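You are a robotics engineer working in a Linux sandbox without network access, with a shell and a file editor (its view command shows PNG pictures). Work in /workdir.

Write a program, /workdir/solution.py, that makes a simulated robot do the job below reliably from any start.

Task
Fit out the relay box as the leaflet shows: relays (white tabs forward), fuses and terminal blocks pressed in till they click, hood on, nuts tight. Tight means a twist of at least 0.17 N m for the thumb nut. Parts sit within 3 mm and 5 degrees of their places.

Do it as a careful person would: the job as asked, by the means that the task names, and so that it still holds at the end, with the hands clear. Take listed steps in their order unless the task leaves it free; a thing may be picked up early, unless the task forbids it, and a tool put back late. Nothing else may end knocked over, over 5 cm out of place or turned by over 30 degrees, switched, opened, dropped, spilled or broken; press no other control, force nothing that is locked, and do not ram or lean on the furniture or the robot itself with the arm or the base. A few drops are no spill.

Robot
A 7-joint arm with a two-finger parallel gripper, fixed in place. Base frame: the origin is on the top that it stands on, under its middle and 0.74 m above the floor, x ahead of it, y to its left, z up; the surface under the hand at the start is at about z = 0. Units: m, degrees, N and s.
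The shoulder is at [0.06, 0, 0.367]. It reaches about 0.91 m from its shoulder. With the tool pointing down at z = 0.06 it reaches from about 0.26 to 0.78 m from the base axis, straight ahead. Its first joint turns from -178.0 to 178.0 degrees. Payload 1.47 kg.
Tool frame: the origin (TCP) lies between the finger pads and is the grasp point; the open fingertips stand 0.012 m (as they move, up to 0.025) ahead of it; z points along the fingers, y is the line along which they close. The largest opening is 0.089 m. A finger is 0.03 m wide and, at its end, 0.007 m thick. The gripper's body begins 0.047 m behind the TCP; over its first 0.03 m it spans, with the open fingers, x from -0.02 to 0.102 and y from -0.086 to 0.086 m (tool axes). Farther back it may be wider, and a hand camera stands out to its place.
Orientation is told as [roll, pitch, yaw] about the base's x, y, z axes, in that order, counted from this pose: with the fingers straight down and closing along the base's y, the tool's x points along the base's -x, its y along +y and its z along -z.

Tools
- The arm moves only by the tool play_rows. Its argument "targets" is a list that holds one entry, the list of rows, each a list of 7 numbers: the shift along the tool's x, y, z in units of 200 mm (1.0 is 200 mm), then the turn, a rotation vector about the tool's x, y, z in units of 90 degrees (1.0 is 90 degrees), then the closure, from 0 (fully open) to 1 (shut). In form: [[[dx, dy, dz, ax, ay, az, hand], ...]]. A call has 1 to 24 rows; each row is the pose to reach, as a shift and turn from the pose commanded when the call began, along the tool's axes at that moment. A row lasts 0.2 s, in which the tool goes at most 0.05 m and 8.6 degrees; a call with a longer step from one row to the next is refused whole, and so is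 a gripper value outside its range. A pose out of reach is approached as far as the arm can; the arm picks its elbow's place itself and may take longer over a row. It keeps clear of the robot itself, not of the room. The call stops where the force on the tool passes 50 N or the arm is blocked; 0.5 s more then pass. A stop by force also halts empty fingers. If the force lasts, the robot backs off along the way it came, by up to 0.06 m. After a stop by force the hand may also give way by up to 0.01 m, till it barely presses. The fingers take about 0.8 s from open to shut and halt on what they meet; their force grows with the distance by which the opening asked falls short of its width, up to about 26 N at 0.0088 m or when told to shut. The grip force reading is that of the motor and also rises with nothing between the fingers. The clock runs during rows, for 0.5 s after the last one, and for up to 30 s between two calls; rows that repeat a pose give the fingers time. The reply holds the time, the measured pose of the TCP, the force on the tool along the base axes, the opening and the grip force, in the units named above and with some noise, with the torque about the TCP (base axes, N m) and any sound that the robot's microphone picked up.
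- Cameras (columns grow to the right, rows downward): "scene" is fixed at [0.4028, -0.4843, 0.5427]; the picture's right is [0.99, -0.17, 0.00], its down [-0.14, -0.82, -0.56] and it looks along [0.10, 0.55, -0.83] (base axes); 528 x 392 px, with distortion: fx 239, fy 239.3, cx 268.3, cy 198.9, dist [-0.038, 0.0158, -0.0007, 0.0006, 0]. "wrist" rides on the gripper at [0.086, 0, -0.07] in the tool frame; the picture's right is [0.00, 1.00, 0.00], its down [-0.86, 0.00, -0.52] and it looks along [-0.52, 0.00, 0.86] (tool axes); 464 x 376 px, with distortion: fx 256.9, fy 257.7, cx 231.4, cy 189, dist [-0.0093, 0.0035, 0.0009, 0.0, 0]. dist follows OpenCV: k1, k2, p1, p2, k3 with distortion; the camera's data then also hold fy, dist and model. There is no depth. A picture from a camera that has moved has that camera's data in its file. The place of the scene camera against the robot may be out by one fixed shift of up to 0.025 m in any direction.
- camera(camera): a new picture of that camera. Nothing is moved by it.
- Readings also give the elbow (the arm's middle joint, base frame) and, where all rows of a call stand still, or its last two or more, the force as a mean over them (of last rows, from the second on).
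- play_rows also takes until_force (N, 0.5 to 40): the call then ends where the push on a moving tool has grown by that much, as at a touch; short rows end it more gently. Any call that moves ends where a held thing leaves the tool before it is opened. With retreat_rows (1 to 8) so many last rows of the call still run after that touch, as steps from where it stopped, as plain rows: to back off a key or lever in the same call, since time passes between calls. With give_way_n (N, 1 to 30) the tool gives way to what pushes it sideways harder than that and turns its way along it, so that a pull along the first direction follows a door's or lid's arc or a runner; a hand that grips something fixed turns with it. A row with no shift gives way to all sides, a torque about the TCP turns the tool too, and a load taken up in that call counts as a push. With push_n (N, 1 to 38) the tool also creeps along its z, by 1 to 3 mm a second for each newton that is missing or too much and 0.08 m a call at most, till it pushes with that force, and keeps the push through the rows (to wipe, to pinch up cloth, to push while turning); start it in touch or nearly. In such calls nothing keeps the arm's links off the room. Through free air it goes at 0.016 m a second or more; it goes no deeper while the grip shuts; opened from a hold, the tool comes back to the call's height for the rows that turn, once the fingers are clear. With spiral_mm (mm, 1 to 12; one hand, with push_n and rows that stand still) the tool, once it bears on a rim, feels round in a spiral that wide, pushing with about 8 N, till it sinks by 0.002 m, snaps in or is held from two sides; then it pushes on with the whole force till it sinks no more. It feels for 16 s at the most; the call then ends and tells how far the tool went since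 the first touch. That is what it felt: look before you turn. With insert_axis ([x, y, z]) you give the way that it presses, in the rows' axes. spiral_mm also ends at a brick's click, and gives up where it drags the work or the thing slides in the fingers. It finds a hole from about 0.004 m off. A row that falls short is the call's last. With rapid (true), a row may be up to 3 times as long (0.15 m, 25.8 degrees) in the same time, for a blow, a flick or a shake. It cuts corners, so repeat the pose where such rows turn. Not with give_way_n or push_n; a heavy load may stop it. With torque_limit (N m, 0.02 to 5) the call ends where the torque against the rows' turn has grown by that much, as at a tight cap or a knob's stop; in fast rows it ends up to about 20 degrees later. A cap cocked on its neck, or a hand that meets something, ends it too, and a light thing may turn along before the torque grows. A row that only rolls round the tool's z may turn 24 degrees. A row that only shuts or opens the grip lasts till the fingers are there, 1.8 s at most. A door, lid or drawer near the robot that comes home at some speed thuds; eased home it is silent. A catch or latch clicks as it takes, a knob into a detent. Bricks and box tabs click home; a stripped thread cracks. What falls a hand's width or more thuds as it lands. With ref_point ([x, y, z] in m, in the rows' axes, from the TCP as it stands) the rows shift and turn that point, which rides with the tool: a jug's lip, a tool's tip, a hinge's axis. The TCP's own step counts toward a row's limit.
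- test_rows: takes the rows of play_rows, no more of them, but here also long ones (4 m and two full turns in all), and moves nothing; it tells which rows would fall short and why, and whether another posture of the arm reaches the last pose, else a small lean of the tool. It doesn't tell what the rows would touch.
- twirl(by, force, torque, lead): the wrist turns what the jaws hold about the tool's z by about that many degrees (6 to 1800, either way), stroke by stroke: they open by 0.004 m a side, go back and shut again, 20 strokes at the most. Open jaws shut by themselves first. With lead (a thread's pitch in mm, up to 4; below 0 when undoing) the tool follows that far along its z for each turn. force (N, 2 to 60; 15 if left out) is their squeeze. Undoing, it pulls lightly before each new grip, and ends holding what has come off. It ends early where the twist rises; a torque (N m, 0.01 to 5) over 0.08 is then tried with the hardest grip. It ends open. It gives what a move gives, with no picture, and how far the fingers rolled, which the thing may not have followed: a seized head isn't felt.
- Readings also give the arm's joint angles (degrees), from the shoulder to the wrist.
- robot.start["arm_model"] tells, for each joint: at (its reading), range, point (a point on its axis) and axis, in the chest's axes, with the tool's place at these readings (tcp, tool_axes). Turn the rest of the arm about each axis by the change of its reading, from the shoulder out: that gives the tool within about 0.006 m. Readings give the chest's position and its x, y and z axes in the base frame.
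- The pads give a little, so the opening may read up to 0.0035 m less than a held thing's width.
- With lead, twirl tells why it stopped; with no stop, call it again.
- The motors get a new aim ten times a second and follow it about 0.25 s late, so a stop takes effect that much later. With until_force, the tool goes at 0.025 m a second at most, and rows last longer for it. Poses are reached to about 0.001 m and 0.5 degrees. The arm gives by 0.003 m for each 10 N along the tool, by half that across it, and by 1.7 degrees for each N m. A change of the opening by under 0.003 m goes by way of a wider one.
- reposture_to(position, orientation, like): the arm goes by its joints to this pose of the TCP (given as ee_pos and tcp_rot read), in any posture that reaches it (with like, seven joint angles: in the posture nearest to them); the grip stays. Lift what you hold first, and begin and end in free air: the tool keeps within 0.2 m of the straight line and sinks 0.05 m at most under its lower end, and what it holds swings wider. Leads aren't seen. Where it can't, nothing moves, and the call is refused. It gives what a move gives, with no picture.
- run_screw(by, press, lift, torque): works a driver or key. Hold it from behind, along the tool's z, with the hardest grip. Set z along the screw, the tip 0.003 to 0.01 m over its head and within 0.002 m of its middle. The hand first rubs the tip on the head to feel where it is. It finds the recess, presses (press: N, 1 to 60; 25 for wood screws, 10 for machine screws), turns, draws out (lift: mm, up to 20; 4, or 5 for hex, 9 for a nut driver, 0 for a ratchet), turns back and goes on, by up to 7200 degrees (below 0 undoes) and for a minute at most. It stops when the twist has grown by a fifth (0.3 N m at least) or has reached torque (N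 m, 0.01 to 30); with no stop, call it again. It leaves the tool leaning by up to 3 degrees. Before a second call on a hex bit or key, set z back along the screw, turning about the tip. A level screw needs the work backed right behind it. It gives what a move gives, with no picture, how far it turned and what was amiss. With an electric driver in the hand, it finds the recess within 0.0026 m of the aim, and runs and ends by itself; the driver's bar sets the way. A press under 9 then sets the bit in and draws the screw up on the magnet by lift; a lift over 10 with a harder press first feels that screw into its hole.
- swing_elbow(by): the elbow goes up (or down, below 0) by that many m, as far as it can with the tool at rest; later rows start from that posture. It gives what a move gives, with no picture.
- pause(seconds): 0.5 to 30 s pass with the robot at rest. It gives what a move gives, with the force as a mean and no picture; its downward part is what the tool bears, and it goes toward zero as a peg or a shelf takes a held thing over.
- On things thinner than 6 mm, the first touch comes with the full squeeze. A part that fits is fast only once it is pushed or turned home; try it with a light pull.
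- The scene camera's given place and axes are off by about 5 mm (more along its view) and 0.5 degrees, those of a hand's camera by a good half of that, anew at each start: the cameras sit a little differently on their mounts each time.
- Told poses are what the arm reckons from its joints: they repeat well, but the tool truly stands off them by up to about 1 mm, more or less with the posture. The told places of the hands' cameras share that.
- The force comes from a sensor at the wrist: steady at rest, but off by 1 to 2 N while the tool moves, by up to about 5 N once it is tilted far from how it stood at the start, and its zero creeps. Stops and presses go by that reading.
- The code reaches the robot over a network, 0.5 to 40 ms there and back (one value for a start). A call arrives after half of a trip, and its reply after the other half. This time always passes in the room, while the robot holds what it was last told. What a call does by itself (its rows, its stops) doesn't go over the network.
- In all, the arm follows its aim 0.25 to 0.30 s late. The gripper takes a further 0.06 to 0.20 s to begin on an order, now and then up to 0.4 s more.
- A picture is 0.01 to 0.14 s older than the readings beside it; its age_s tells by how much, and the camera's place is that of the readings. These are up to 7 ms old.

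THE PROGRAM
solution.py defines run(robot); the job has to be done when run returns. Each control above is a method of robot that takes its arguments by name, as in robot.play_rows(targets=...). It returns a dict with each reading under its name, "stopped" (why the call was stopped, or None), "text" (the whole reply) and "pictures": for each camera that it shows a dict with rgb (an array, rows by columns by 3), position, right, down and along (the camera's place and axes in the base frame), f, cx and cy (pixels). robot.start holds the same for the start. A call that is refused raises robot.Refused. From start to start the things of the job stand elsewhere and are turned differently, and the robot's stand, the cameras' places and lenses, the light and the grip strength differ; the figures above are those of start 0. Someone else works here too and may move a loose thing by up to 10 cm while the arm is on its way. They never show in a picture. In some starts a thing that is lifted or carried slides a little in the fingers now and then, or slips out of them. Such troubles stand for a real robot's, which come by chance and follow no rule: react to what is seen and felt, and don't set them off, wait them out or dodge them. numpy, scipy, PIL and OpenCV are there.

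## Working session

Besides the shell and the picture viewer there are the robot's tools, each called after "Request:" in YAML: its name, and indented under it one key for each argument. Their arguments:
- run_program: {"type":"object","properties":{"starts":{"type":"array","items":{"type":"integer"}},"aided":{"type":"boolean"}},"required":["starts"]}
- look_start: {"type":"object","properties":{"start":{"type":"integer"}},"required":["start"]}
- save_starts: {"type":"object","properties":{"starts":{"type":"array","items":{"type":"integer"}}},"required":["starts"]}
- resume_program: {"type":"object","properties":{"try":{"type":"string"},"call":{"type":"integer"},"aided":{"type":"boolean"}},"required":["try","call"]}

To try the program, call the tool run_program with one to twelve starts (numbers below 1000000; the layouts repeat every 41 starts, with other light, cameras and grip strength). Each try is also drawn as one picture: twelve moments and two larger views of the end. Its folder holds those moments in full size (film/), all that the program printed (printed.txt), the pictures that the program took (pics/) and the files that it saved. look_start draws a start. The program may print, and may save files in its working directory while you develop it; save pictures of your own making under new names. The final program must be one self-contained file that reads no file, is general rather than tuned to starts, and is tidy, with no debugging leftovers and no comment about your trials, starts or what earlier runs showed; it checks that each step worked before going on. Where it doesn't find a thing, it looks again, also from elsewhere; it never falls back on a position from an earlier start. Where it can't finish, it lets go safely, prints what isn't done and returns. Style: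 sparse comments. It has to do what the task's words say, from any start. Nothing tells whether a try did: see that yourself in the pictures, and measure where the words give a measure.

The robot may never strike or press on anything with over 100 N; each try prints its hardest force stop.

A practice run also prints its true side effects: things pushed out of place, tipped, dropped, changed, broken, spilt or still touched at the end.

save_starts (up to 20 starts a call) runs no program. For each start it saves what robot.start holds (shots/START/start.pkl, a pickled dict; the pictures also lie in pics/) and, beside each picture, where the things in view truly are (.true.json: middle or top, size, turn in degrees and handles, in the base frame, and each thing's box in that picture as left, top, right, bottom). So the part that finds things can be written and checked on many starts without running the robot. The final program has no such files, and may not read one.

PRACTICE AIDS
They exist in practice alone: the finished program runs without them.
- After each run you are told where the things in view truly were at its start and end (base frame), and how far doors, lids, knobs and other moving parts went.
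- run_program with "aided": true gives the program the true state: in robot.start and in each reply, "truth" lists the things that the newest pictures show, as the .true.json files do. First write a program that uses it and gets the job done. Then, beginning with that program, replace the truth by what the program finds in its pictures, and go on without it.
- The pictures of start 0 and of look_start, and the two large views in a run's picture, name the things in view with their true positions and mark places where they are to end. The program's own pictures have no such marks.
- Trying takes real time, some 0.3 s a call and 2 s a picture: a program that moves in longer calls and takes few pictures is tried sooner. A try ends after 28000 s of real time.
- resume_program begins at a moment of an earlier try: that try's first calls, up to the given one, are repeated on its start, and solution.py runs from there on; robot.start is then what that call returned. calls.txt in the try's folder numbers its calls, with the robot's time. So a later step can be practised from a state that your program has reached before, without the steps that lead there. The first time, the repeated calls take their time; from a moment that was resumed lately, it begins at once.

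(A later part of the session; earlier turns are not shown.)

```bash
cd /workdir && ls -la && cat src/10_geom.py
```

```text
total 92
drwxr-xr-x  8 agent agent 4096 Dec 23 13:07 .
drwxr-xr-x 22 root  root  4096 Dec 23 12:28 ..
-rw-r--r--  1 agent agent 1885 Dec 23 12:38 base0.py
-rw-r--r--  1 agent agent 1002 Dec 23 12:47 box0.pkl
-rw-r--r--  1 agent agent  440 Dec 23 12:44 crop.py
-rw-r--r--  1 agent agent 1383 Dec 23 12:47 fitbox.py
-rw-r--r--  1 agent agent 2863 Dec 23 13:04 fitparts.py
-rw-r--r--  1 agent agent 1389 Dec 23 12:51 layouts.py
-rw-r--r--  1 agent agent  744 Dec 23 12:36 mont.py
drwxr-xr-x  2 agent agent 4096 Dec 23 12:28 pics
drwxr-xr-x  9 agent agent 4096 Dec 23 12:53 runs
drwxr-xr-x 45 agent agent 4096 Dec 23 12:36 shots
-rw-r--r--  1 agent agent 4133 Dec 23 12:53 solution.py
drwxr-xr-x  2 agent agent 4096 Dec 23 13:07 src
drwxr-xr-x  3 agent agent 4096 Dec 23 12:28 start0
-rw-r--r--  1 agent agent  668 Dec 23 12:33 survey.py
-rw-r--r--  1 agent agent  963 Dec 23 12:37 survey2.py
-rw-r--r--  1 agent agent  965 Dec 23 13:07 t_ik.py
drwxr-xr-x  2 agent agent 4096 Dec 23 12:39 v
-rw-r--r--  1 agent agent 7938 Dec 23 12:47 vis0.py
"""Fits out the relay box: relays, fuses, terminal blocks, hood, thumb nuts.

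Poses are 4x4 matrices in the base frame, in metres; shapes are given in mm.
"""
from itertools import permutations, product

import cv2
import numpy as np
from scipy.spatial.transform import Rotation

MM = 1e-3
UP = np.array([0.0, 0.0, 1.0])
DOWN = np.diag([-1.0, 1.0, -1.0, 1.0])
CORNERS = np.array(list(product((-1, 1), repeat=3)), float)


class Trouble(Exception):
    """A step did not work; the caller may try another way."""


# ---------------------------------------------------------------- geometry

def turn(axis, degrees):
    a = np.radians(degrees)
    i, j = {"x": (1, 2), "y": (2, 0), "z": (0, 1)}[axis]
    T = np.tile(np.eye(4), np.shape(a) + (1, 1))
    T[..., i, i] = T[..., j, j] = np.cos(a)
    T[..., j, i] = np.sin(a)
    T[..., i, j] = -np.sin(a)
    return T


def shift(*xyz):
    xyz = np.asarray(xyz[0] if len(xyz) == 1 else xyz, float)
    T = np.tile(np.eye(4), xyz.shape[:-1] + (1, 1))
    T[..., :3, 3] = xyz
    return T


def nudge(step):
    """The pose for a shift (first three) and a rotation vector (last three)."""
    T = shift(step[..., :3])
    T[..., :3, :3] = Rotation.from_rotvec(step[..., 3:]).as_matrix()
    return T


def offset(A, B):
    """The inverse of nudge, for the pose B as seen from A."""
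    D = inv(A) @ B
    return np.concatenate([D[..., :3, 3], Rotation.from_matrix(D[..., :3, :3]).as_rotvec()], -1)


def inv(T):
    return np.linalg.inv(T)


def apply(T, points):
    return np.asarray(points) @ T[:3, :3].T + T[:3, 3]


def norm(v):
    return np.linalg.norm(v, axis=-1)


def unit(v):
    return v / (norm(v)[..., None] + 1e-12)


def apart(A, B):
    """Distance and angle (degrees) between poses."""
    cos = ((A[..., :3, :3] * B[..., :3, :3]).sum((-1, -2)) - 1) / 2
    return norm(A[..., :3, 3] - B[..., :3, 3]), np.degrees(np.arccos(np.clip(cos, -1, 1)))


def lean(T):
    return np.degrees(np.arccos(np.clip(T[..., 2, 2], -1, 1)))


def heading(v):
    return np.degrees(np.arctan2(v[..., 1], v[..., 0]))


def between(A, B, count):
    return A @ nudge(np.linspace(0, 1, count + 1)[1:, None] * offset(A, B))


def about(point, T):
    return shift(point) @ T @ shift(-np.asarray(point))


class Boxes:
    """Oriented boxes: poses T and half sizes."""

    def __init__(self, T, half):
        self.T, self.half = T, half

    @staticmethod
    def of(*spans):
        s = np.array(spans, float).reshape(-1, 3, 2) * MM
        return Boxes(shift(s.mean(2)), np.abs(s[..., 1] - s[..., 0]) / 2)

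    def __add__(self, other):
        return Boxes(np.concatenate([self.T, other.T]), np.concatenate([self.half, other.half]))

    def __getitem__(self, index):
        return Boxes(self.T[index], self.half[index])

    def at(self, T):
        return Boxes(T @ self.T, self.half)

    def grown(self, margin):
        return Boxes(self.T, self.half + margin)

    def corners(self):
        local = CORNERS * self.half[:, None]
        return local @ self.T[:, :3, :3].transpose(0, 2, 1) + self.T[:, None, :3, 3]

    def local(self, points):
        R = self.T[:, :3, :3]
        flat = np.reshape(points, (-1, 3)) @ R.transpose(1, 0, 2).reshape(3, -1)
        return flat.reshape(np.shape(points)[:-1] + (len(R), 3)) - np.einsum("mi,mij->mj", self.T[:, :3, 3], R)

    def distance(self, points):
        return norm(np.maximum(np.abs(self.local(points)) - self.half, 0))

    def hide(self, eye, points):
        """Whether a box lies between the eye and each point."""
        a, b = self.local(eye), self.local(points)
        d = np.where(np.abs(b - a) < 1e-9, 1e-9, b - a)
        t0, t1 = (-self.half - a) / d, (self.half - a) / d
        enter, leave = np.minimum(t0, t1).max(-1), np.maximum(t0, t1).min(-1)
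        return ((enter < leave) & (enter < 1) & (leave > 0)).any(-1)

    def gap(self, poses, others, cap=0.01):
        """Least separation (below 0: overlap) from the others, for each pose of these boxes."""
        poses = np.reshape(poses, (-1, 4, 4))
        if len(poses) > 400:
            return np.concatenate([self.gap(poses[i:i + 400], others, cap) for i in range(0, len(poses), 400)])
        result = np.full(len(poses), float(cap))
        if not len(poses):
            return result
        T = poses[:, None] @ self.T
        k, n, m = np.nonzero(others.distance(T[..., :3, 3]) - norm(self.half)[:, None] < cap)
        A, B, a, b = T[k, n], others.T[m], self.half[n], others.half[m]
        R = A[:, :3, :3].transpose(0, 2, 1) @ B[:, :3, :3]
        t = np.einsum("pi,pij->pj", B[:, :3, 3] - A[:, :3, 3], A[:, :3, :3])
        Q = np.abs(R)
        sep = np.maximum((np.abs(t) - a - np.einsum("pij,pj->pi", Q, b)).max(1),
                         (np.abs(np.einsum("pi,pij->pj", t, R)) - b - np.einsum("pij,pi->pj", Q, a)).max(1))
        for i, j in product(range(3), repeat=2):
            i1, i2, j1, j2 = (i + 1) % 3, (i + 2) % 3, (j + 1) % 3, (j + 2) % 3
            s = (np.abs(t[:, i2] * R[:, i1, j] - t[:, i1] * R[:, i2, j])
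                 - a[:, i1] * Q[:, i2, j] - a[:, i2] * Q[:, i1, j] - b[:, j1] * Q[:, i, j2] - b[:, j2] * Q[:, i, j1])
            length = np.sqrt(np.maximum(1 - R[:, i, j] ** 2, 1e-12))
            sep = np.where(length > 0.02, np.maximum(sep, s / length), sep)
        np.minimum.at(result, k, sep)
        return result
```

```bash
cd /workdir && cat src/20_arm.py && cat vis0.py
```

```text
# ---------------------------------------------------------------- the robot

WIDEST = 0.0887
STAND = Boxes.of((-175, 140, -130, 220, 68, 102), (-115, 115, -50, 50, 0, 70), (-50, 50, -115, 115, 0, 70),
                 (-90, 90, -90, 90, 0, 70), (-130, -60, 138, 208, 100, 1400))
COLUMN = Boxes.of((5, 115, -55, 55, 100, 300), (-5, 125, -65, 65, 100, 115), (-15, 135, -75, 75, 300, 420))
BODY = (Boxes.of((-23, 23, -58, 58, -80, -47), (-31, 31, -57, 57, -120, -80), (-40, 40, -58, 55, -200, -120),
                 (-64, -30, -19, 19, -129, -88), (30, 85, -7, 7, -135, -95))
        + Boxes.of((-16, 16, -17, 17, -32, 1)).at(shift(0.086, 0, -0.07) @ turn("y", -31)))


def fingertip(width):
    """How far the fingertips stand ahead of the TCP at this opening."""
    return np.sqrt(0.055 ** 2 - (width / 2 - 0.009) ** 2) - 0.030


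def fingers(width, inner=None):
    """Both fingers (pads first), swept from the opening `inner` to `width`."""
    a, b, z = (width if inner is None else inner) / 2 / MM, width / 2 / MM, fingertip(width) / MM
    return Boxes.of(*[(-x, x, s * a, s * (b + thick), z - back, z - front)
                      for x, thick, front, back in ((15.5, 6.6, 0, 9), (15.5, 9.5, 9, 44), (10.5, 14, 9, 24),
                                                    (10.5, 15.5, 24, 44), (18, 21, 42, 56), (18, 38, 54, 66),
                                                    (12, 54, 62, 92))
                      for s in (-1, 1)])


def hand(width, inner=None):
    """The hand with the margins that it needs."""
    f = fingers(width, inner)
    return f[:8].grown(0.6 * MM) + f[8:].grown(2 * MM) + BODY.grown(4 * MM)


class Chain:
    """Kinematics of the arm, whose axes run z, y, z, y, z, y, z when it stands straight up."""

    def __init__(self, model, chest):
        points, axes = np.array(model["point"]), unit(np.array(model["axis"]))
        tool = shift(model["tcp"])
        tool[:3, :3] = np.array(model["tool_axes"]).T
        for i in range(6, -1, -1):
            back = about(points[i], nudge(np.r_[0, 0, 0, -axes[i] * np.radians(model["at"][i])]))
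            points[i + 1:] = apply(back, points[i + 1:])
            tool = back @ tool
        tool[:3, :3] = np.round(tool[:3, :3])
        self.points, self.tool = points + chest, shift(chest) @ tool
        self.range = np.array(model["range"])

    def links(self, q):
        T, out = np.eye(4), []
        for i, axis in enumerate("zyzyzyz"):
            T = T @ about(self.points[i], turn(axis, q[..., i]))
            out.append(T)
        return out

    def pose(self, q):
        return self.links(q)[6] @ self.tool

    def gap(self, q, obstacles):
        """Clearance of the forearm and wrist from the obstacles, and of the hand from the upper arm."""
        L, P = self.links(q), self.points
        at = lambda i, p: L[i][..., :3, :3] @ p + L[i][..., :3, 3]
        side = np.array([0, 0.04, 0])
        balls = [(at(3, P[3]), 0.095), (at(5, P[5] + side), 0.055), (at(5, P[5] - side), 0.055),
                 (at(5, P[6]), 0.048), (at(5, P[6] - 0.06 * UP), 0.05), (at(5, P[6] - 0.11 * UP), 0.05)]
        balls += [(at(3, P[4] - d * UP), 0.058) for d in (0.07, 0.14, 0.21, 0.28)]
        gap = np.min([obstacles.distance(c).min(-1) - r for c, r in balls], 0)
        for p, r in (((0.097, 0, -0.088), 0.025), ((0, 0, -0.1), 0.06), ((0, 0, -0.01), 0.04)):
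            c = at(6, apply(self.tool, p))
            for u in (0.3, 0.6, 0.9):
                gap = np.minimum(gap, norm(c - at(2, P[1] + u * (P[3] - P[1]))) - r - 0.065)
            for d in (0.08, 0.16, 0.24):
                gap = np.minimum(gap, norm(c - at(3, P[4] - d * UP)) - r - 0.055)
        return gap

    def postures(self, poses):
        """All elbow-out solutions over a grid of the last joint, and what each costs."""
        S, E, W, F = self.points[[1, 3, 5, 6]]
        q7 = np.tile(np.arange(-170, 171, 4.0), 2)
        flip = np.arange(len(q7)) >= len(q7) / 2
        L6 = (poses @ inv(self.tool))[:, None] @ about(F, turn("z", -q7))
        d = L6[..., :3, :3] @ W + L6[..., :3, 3] - S
        a, b = E - S, W - E
        cos = (norm(d) ** 2 - a @ a - b @ b) / (2 * norm(a) * norm(b))
        straight = np.degrees(np.arctan2(a[0], a[2]) - np.arctan2(b[0], b[2]))
        q4 = straight + np.degrees(np.arccos(np.clip(cos, -1, 1)))
        back = turn("y", -q4)[..., :3, :3]
        v = back @ a + b
        y6 = L6[..., :3, 1]
        sin = -(d * y6).sum(-1) / v[..., 0]
        q5 = np.degrees(np.arcsin(np.clip(sin, -1, 1)))
        q5 = np.where(flip, (360 - q5) % 360 - 180, q5)
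        R5 = turn("z", q5)[..., :3, :3]

        def frame(u, w):
            u, n = unit(u), unit(np.cross(u, w))
            return np.stack([u, n, np.cross(u, n)], -1)
        R4 = frame(d, y6) @ frame(v, R5[..., 1]).swapaxes(-1, -2)
        R6, R3 = (R4 @ R5).swapaxes(-1, -2) @ L6[..., :3, :3], R4 @ back
        q6 = np.degrees(np.arctan2(R6[..., 0, 2], R6[..., 2, 2]))
        s = np.where(R3[..., 2, 0] > 0, -1, 1)
        q1 = heading(s[..., None] * R3[..., 2])
        q3 = np.degrees(np.arctan2(s * R3[..., 2, 1], -s * R3[..., 2, 0]))
        q = np.stack([q1, s * lean(R3), q3, q4, q5, q6, q7 + 0 * q1], -1)
        room = np.minimum(q - self.range[:, 0], self.range[:, 1] - q)
        elbow = (R3 @ a) * [1, 1, 0]
        aside = np.abs(np.cross(unit(d * [1, 1, 0]), elbow)[..., 2])
        cost = ((aside / 0.12) ** 2 + (np.maximum(20 - room, 0) ** 2).sum(-1) / 150 + (q5 / 130) ** 2
                + (np.maximum(straight + 25 - q4, 0) / 10) ** 2 + (np.maximum(np.abs(q6) - 105, 0) / 15) ** 2
                + np.maximum(0.1 - (R3 @ a)[..., 2], 0) * 20)
        good = (np.abs(sin) <= 1) & (q4 > straight + 7) & (cos > -1) & (room.min(-1) > 1.5)
        return q, np.where(good, cost, np.inf)

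    def solve(self, poses, near=None, pull=1.0):
        """The best posture for each pose, and its cost (inf where there is none)."""
        poses = np.reshape(poses, (-1, 4, 4))
        best, costs = np.zeros((len(poses), 7)), np.zeros(len(poses))
        for i in range(0, len(poses), 200):
            q, cost = self.postures(poses[i:i + 200])
            if near is not None:
                way = np.abs(q - near)
                cost = cost + pull * (way.max(-1) / 120 + way.sum(-1) / 400)
            pick = np.arange(len(q)), cost.argmin(1)
            best[i:i + 200], costs[i:i + 200] = q[pick], cost[pick]
        return best, costs


class Arm:
    """Motion. Keeps the commanded pose, since rows count from it."""

    def __init__(self, robot):
        self.robot = robot
        self.chain = Chain(robot.start["arm_model"], np.array(robot.start["chest position"]))
        self.read(robot.start)
        self.aim = self.pose.copy()
        self.closure = float(np.clip(1 - self.width / WIDEST, 0, 1))
        self.load = Boxes.of()

    def read(self, reply):
        self.reply = reply
        self.pose = shift(reply["ee_pos"])
        self.pose[:3, :3] = Rotation.from_euler("xyz", reply["tcp_rot"], degrees=True).as_matrix() @ DOWN[:3, :3]
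        self.joints = np.array(reply["joint angles"], float)
        self.width = reply["gripper_width"]
        self.stopped = reply["stopped"]
        self.heard = str(reply.get("heard") or "")

    def call(self, name, **arguments):
        try:
            self.read(getattr(self.robot, name)(**arguments))
        except self.robot.Refused as refusal:
            raise Trouble(f"{name} was refused: {refusal}") from None

    def rows(self, poses):
        steps = offset(self.aim, np.array(poses)) / np.repeat([0.2, np.pi / 2], 3)
        return [[[*map(float, step), self.closure] for step in steps]]

    def play(self, poses, **options):
        start = self.aim
        self.call("play_rows", targets=self.rows(poses), **options)
        way, angle = apart(self.pose, poses[-1])
        if self.stopped and "row's line" in self.stopped:
            line = np.concatenate([start[None], between(start, poses[-1], 400)])
            self.aim = line[np.argmin(apart(line, self.pose)[0] + 1e-4 * apart(line, self.pose)[1])]
        elif self.stopped or "push_n" in options or "give_way_n" in options or way > 0.004 or angle > 2:
            self.aim = self.pose.copy()
        else:
            self.aim = poses[-1].copy()

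    def line(self, goal, step=0.03, settle=0, **options):
        """Goes straight; tells whether it arrived."""
        way, angle = apart(self.aim, goal)
        poses = [*between(self.aim, goal, int(max(way / step, angle / 7.5)) + 1)] + [goal] * settle
        for i in range(0, len(poses), 24):
            self.play(poses[i:i + 24], **options)
            if self.stopped:
                return False
        way, angle = apart(self.pose, goal)
        return way < 0.003 and angle < 2

    def grip(self, width):
        closure = float(np.clip(1 - width / WIDEST, 0, 1))
        if closure != self.closure:
            self.closure = closure
            self.play([self.aim])

    def reaches(self, poses):
        reply = self.robot.test_rows(targets=self.rows(poses))
        return "would fall short" not in reply["text"]

    def outline(self):
        return hand(self.width) + self.load

    def route(self, goal, posture, obstacles):
        """Legs (pose, posture or None for a straight one) that keep clear of the obstacles."""
        chain, shape = self.chain, self.outline()
        ends = shape.gap([self.aim, goal], obstacles, 0.02)
        need = min(0.015, ends.min() - 0.002)
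        arm_need = min(0.01, chain.gap(np.array([self.joints, posture]), obstacles).min() - 0.005)

        def sweeps(q0, q1):
            q = np.linspace(q0, q1, int(np.abs(q1 - q0).max() / 3) + 3)
            T = chain.pose(q)
            p, a, b = T[:, :3, 3], T[0, :3, 3], T[-1, :3, 3]
            foot = a + np.clip((p - a) @ (b - a) / (norm(b - a) ** 2 + 1e-9), 0, 1)[:, None] * (b - a)
            return (norm(p - foot).max() < 0.17 and p[:, 2].min() > min(a[2], b[2]) - 0.035
                    and shape.gap(T, obstacles, 0.02).min() > need and chain.gap(q, obstacles).min() > arm_need)

        way, angle = apart(self.aim, goal)
        if angle < 40 and way < 0.25 and np.abs(posture - self.joints).max() < 45:
            if shape.gap(between(self.aim, goal, 12), obstacles, 0.02).min() > need:
                yield [(goal, None)]
        for height in (0, 0.13, 0.17, 0.22, 0.28, 0.35):
            a, b = (shift(0, 0, max(height - T[2, 3], 0)) @ T for T in (self.aim, goal))
            (qa,), (cost_a,) = chain.solve(a, self.joints, 20)
            (qb,), (cost_b,) = chain.solve(b, posture, 20)
            first = [(a, None)] if height > self.aim[2, 3] else []
            last = [(goal, None)] if height > goal[2, 3] else []
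            qa, qb = qa if first else self.joints, qb if last else posture
            if (first and cost_a > 25) or (last and cost_b > 25):
                continue
            lifts = np.concatenate([between(self.aim, a, 6), between(goal, b, 6)])
            if shape.gap(lifts, obstacles, 0.02).min() <= need:
                continue
            if sweeps(qa, qb):
                yield first + [(b, qb)] + last
            elif height > 0.15:
                for share, bend in product((0.5, 0.2, 0.8), ((0, 125), (15, 110))):
                    q = qa + share * (qb - qa)
                    q[:6] = heading((a + share * (b - a))[:3, 3] - chain.points[0]), bend[0], 0, bend[1], 0, 55
                    if sweeps(qa, q) and sweeps(q, qb):
                        yield first + [(chain.pose(q), q), (b, qb)] + last
                        break

    def travel(self, goal, posture, obstacles):
        """Goes through free air to a pose."""
        for attempt in range(3):
            routes = self.route(goal, posture, obstacles)
            legs = next(routes, None)
            if attempt and legs and len(legs) == 1 and legs[0][1] is None:
                legs = next(routes, None)
            if legs is None:
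                break
            for pose, q in legs:
                if q is None:
                    arrived = self.line(pose, 0.04, settle=1)
                else:
                    rpy = Rotation.from_matrix((pose @ DOWN)[:3, :3]).as_euler("xyz", degrees=True)
                    self.call("reposture_to", position=pose[:3, 3].tolist(), orientation=rpy.tolist(), like=q.tolist())
                    arrived = not self.stopped and apart(self.pose, pose)[0] < 0.004
                    self.aim = (pose if arrived else self.pose).copy()
                if self.stopped:
                    raise Trouble(self.stopped)
                if not arrived:
                    break
            else:
                return
        raise Trouble("no clear way")


import numpy as np, cv2, pickle
from scipy.spatial.transform import Rotation as Rot
from scipy.optimize import least_squares
from base0 import *
def rv(w): return cv2.Rodrigues(np.asarray(w,float))[0]
class View:
    def __init__(s,P,cal=None):
        s.rgb=P['rgb']; s.img=s.rgb.astype(np.float32)
        A=np.array([P['right'],P['down'],P['along']],float).T
        u,_,vt=np.linalg.svd(A); s.R0=u@vt; s.p0=np.array(P['position'],float)
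        s.f=np.array([P['f'],P.get('fy',P['f'])]); s.c=np.array([P['cx'],P['cy']]); s.k=np.array(P.get('dist',[0]*5))
        s.set(np.zeros(6) if cal is None else cal); s.P=P
    def set(s,cal):
        s.R=s.R0@rv(cal[3:6]); s.p=s.p0+s.R0@cal[:3]
    def proj(s,X):
        Y=(X-s.p)@s.R; z=np.maximum(Y[...,2],1e-3); x=Y[...,0]/z; y=Y[...,1]/z; r=np.minimum(x*x+y*y,3); k=s.k
        g=1+r*(k[0]+r*(k[1]+r*k[4]))
        return np.stack([x*g+2*k[2]*x*y+k[3]*(r+2*x*x),y*g+k[2]*(r+2*y*y)+2*k[3]*x*y],-1)*s.f+s.c
    def ray(s,uv):
        K=np.array([[s.f[0],0,s.c[0]],[0,s.f[1],s.c[1]],[0,0,1]])
        n=cv2.undistortPoints(np.array(uv,float).reshape(-1,1,2),K,s.k).reshape(-1,2)
        d=np.c_[n,np.ones(len(n))]@s.R.T
        return d/np.linalg.norm(d,axis=1)[:,None]
    def at(s,uv,img=None):
        uv=uv.astype(np.float32)
        return cv2.remap(s.img if img is None else img,uv[...,0],uv[...,1],cv2.INTER_CUBIC,borderMode=cv2.BORDER_REPLICATE)
def ortho(v,R,t,xr,yr,res,grid=0.01):
    xs=np.arange(xr[0],xr[1],res); ys=np.arange(yr[1],yr[0],-res)
    G=np.stack([*np.meshgrid(xs,ys),np.zeros((len(ys),len(xs)))],-1)
    im=np.clip(v.at(v.proj(G@R.T+t)),0,255).astype(np.uint8)[:,:,::-1].copy()
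    if grid:
        for k in range(int(np.ceil(xr[0]/grid)),int(xr[1]/grid)+1):
            for j in range(int(np.ceil(yr[0]/grid)),int(yr[1]/grid)+1):
                cv2.circle(im,(round((k*grid-xr[0])/res),round((yr[1]-j*grid)/res)),2 if k%5==0 and j%5==0 else 1,(0,0,255) if k and j else (255,0,0),-1)
    return im

def rect(x,y,a,b): return np.array([[x-a/2,y-b/2],[x+a/2,y-b/2],[x+a/2,y+b/2],[x-a/2,y+b/2]])
def disc(x,y,r,n,ph=0):
    a=np.arange(n)*2*np.pi/n+ph; return np.c_[x+r*np.cos(a),y+r*np.sin(a)]
def prism(lo,z0,z1,hi=None,edges='tsb',tag=0):
    hi=lo if hi is None else hi
    return dict(lo=np.c_[lo,np.full(len(lo),z0)],hi=np.c_[hi,np.full(len(lo),z1)],edges=edges,tag=tag)
class Shape:
    def __init__(s,pieces,step=0.002,counts=None):
        s.pieces=pieces; N=[];D=[];s.first=[];P=[];T=[];A=[];Bn=[];own=[];s.counts=[];sil=[]
        for k,q in enumerate(pieces):
            lo,hi=q['lo'],q['hi']; n=len(lo)
            side=np.cross(np.roll(lo,-1,0)-lo,hi-lo); side/=np.linalg.norm(side,axis=1)[:,None]
            up=np.array([0,0,1.])
            s.first.append(len(N)); N+=[*side,up,-up]; D+=[*(side*lo).sum(1),hi[0,2],-lo[0,2]]
            for i in range(n):
                j=(i+1)%n
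                for c,a,b,n1,n2 in (('t',hi[i],hi[j],side[i],up),('b',lo[i],lo[j],side[i],-up),('s',lo[i],hi[i],side[i],side[i-1])):
                    if c not in q['edges'].lower(): continue
                    L=np.linalg.norm(b-a); m=max(1,int(L/step)) if counts is None else counts[len(s.counts)]
                    s.counts.append(m)
                    u=(np.arange(m)+1)/(m+1)
                    P.append(a+u[:,None]*(b-a)); T+=[(b-a)/L]*m; A+=[n1]*m; Bn+=[n2]*m; own+=[k]*m; sil+=[c not in q['edges']]*m
        s.N,s.D,s.P,s.T,s.A,s.B,s.own,s.sil=map(np.array,(N,D,np.vstack(P),T,A,Bn,own,sil))
    def hit(s,eye,X):
        # entry parameter (0 at the eye, 1 at X) for each piece; inf where missed
        den=(X-eye)@s.N.T; num=s.D-s.N@eye
        den[np.abs(den)<1e-12]=1e-12
        t=num/den
        tin=np.maximum.reduceat(np.where(den<0,t,-np.inf),s.first,axis=1); tout=np.minimum.reduceat(np.where(den>0,t,np.inf),s.first,axis=1)
        return np.where((tin<tout-1e-4)&(tout>0),tin,np.inf)
    def visible(s,eye):
        d=eye-s.P; d/=np.linalg.norm(d,axis=1)[:,None]
        a=(d*s.A).sum(1); b=(d*s.B).sum(1)
        ok=np.where(s.sil,a*b<0,(np.maximum(a,b)>0)&~((np.minimum(a,b)>0)&(np.minimum(a,b)<0.12)))
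        i=np.flatnonzero(ok)
        return i[s.hit(eye,s.P[i]+d[i]*3e-4).min(1)>=1]
def measure(v,X,T,r,mask=None):
    uv=v.proj(X); t=v.proj(X+T*1e-4)-uv; L=np.linalg.norm(t,axis=1); t/=L[:,None]+1e-12; n=np.c_[-t[:,1],t[:,0]]
    o=np.arange(-r-1,r+1.01,0.5)
    pr=sum(v.at(uv[:,None]+o[None,:,None]*n[:,None]+k*t[:,None]) for k in (-1,0,1))/3
    g=np.linalg.norm(pr[:,2:]-pr[:,:-2],axis=2); o=o[1:-1]
    pk=np.zeros(g.shape,bool); pk[:,1:-1]=(g[:,1:-1]>=g[:,2:])&(g[:,1:-1]>g[:,:-2])
    sc=np.where(pk,np.sqrt(g)*np.exp(-0.5*(o/r)**2*2),0); j=np.clip(sc.argmax(1),1,len(o)-2); i=np.arange(len(j))
    a,b,c=g[i,j-1],g[i,j],g[i,j+1]
    off=o[j]+0.5*np.clip(0.5*(a-c)/np.minimum(a-2*b+c,-1e-6),-1,1)
    h,w=v.img.shape[:2]
    ok=(sc[i,j]>0)&(uv[:,0]>3)&(uv[:,0]<w-4)&(uv[:,1]>3)&(uv[:,1]<h-4)
    if mask is not None: ok&=mask[np.clip(uv[:,1].astype(int),0,h-1),np.clip(uv[:,0].astype(int),0,w-1)]==0
    return uv+off[:,None]*n,n,np.where(ok,np.clip((b-3)/12,0,1),0)
def fingermask(v):
    m=np.zeros(v.img.shape[:2],np.uint8)
    pl=np.array([[0,330],[40,325],[75,265],[100,232],[130,232],[144,282],[112,376],[0,376]])
    cv2.fillPoly(m,[pl,np.c_[464-pl[:,0],pl[:,1]]],1); return m
def draw(v,sh,R,t,s=3,c=None,r=None):
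    i=sh.visible(R.T@(v.p-t)); uv=v.proj(sh.P[i]@R.T+t)
    c=uv.mean(0) if c is None else c; r=np.abs(uv-c).max(0)+8 if r is None else np.array(r)
    M=np.array([[s,0,-(c[0]-r[0])*s],[0,s,-(c[1]-r[1])*s]],float)
    o=cv2.warpAffine(v.rgb[:,:,::-1],M,(int(2*r[0]*s),int(2*r[1]*s)),flags=cv2.INTER_CUBIC)
    for q in (uv-c+r)*s: cv2.circle(o,(int(q[0]*16),int(q[1]*16)),14,(255,0,255),-1,cv2.LINE_AA,4)
    return o[::-1,::-1].copy()
def geofit(views,build,g0,poses,cal0=None,freecal=True,radii=(5,4,3,2,2,1.5),step=0.002,free=None,groups=None,prior=None):
    # poses: list of (R,t); groups: for each view (pose index, cal index)
    keys=list(g0); g=dict(g0); free=keys if free is None else free
    groups=groups or [(0,0)]*len(views)
    cals=[np.zeros(6)]*(max(k[1] for k in groups)+1) if cal0 is None else list(cal0)
    cnt=Shape(build(g),step).counts; poses=list(poses); nv=len(views); jit=np.zeros((nv,3))
    for r in radii:
        sh=Shape(build(g),step,cnt); obs=[]
        for v,(a,b),j in zip(views,groups,jit):
            v.set(cals[b]); R,t=poses[a]; t=t+j
            i=sh.visible(R.T@(v.p-t)); obs.append((i,*measure(v,sh.P[i]@R.T+t,sh.T[i]@R.T,r,fingermask(v))))
        nf=len(free); npz=len(poses); cache={}
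        def un(x):
            gg={**g,**{k:g[k]+x[i] for i,k in enumerate(free)}}
            ps=[(rv(x[nf+6*i+3:nf+6*i+6]*0.01)@R,t+x[nf+6*i:nf+6*i+3]*1e-3) for i,(R,t) in enumerate(poses)]
            o=nf+6*npz
            cs=[c+x[o+6*i:o+6*i+6]*1e-3*freecal for i,c in enumerate(cals)]
            return gg,ps,cs,jit+x[-3*nv:].reshape(-1,3)*1e-3
        def f(x):
            gg,ps,cs,jj=un(x); key=tuple(x[:nf])
            if key not in cache: cache[key]=Shape(build(gg),step,cnt).P
            P=cache[key]; out=[]
            for v,(a,b),(i,uv,n,w),j in zip(views,groups,obs,jj):
                v.set(cs[b]); R,t=ps[a]; out.append(((v.proj(P[i]@R.T+t+j)-uv)*n).sum(1)*w)
            out+=[np.ravel(cs)/0.003*0.3,jj.ravel()/0.0004*0.5,np.array([gg[k]-g0[k] for k in free])*0.1,x[nf:]*1e-3]
            if prior: out.append(prior(gg,ps))
            return np.concatenate(out)
        x=np.zeros(nf+6*npz+6*len(cals)+3*nv)
        for it in range(3):
            e=f(x); J=np.array([(f(x+d*1e-3)-e)/1e-3 for d in np.eye(len(x))]).T
            n_obs=sum(len(o[0]) for o in obs); w=1/(1+(e/(r/5))**2); w[n_obs:]=1
            x=x-np.linalg.solve((J.T*w)@J,(J.T*w)@e)
        g,poses,cals,jit=un(x)
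    print('median res',np.median(np.abs(e[:n_obs])),'jit',np.abs(jit).max()*1e3)
    for v,(a,b) in zip(views,groups): v.set(cals[b])
    return g,poses,cals,jit
```

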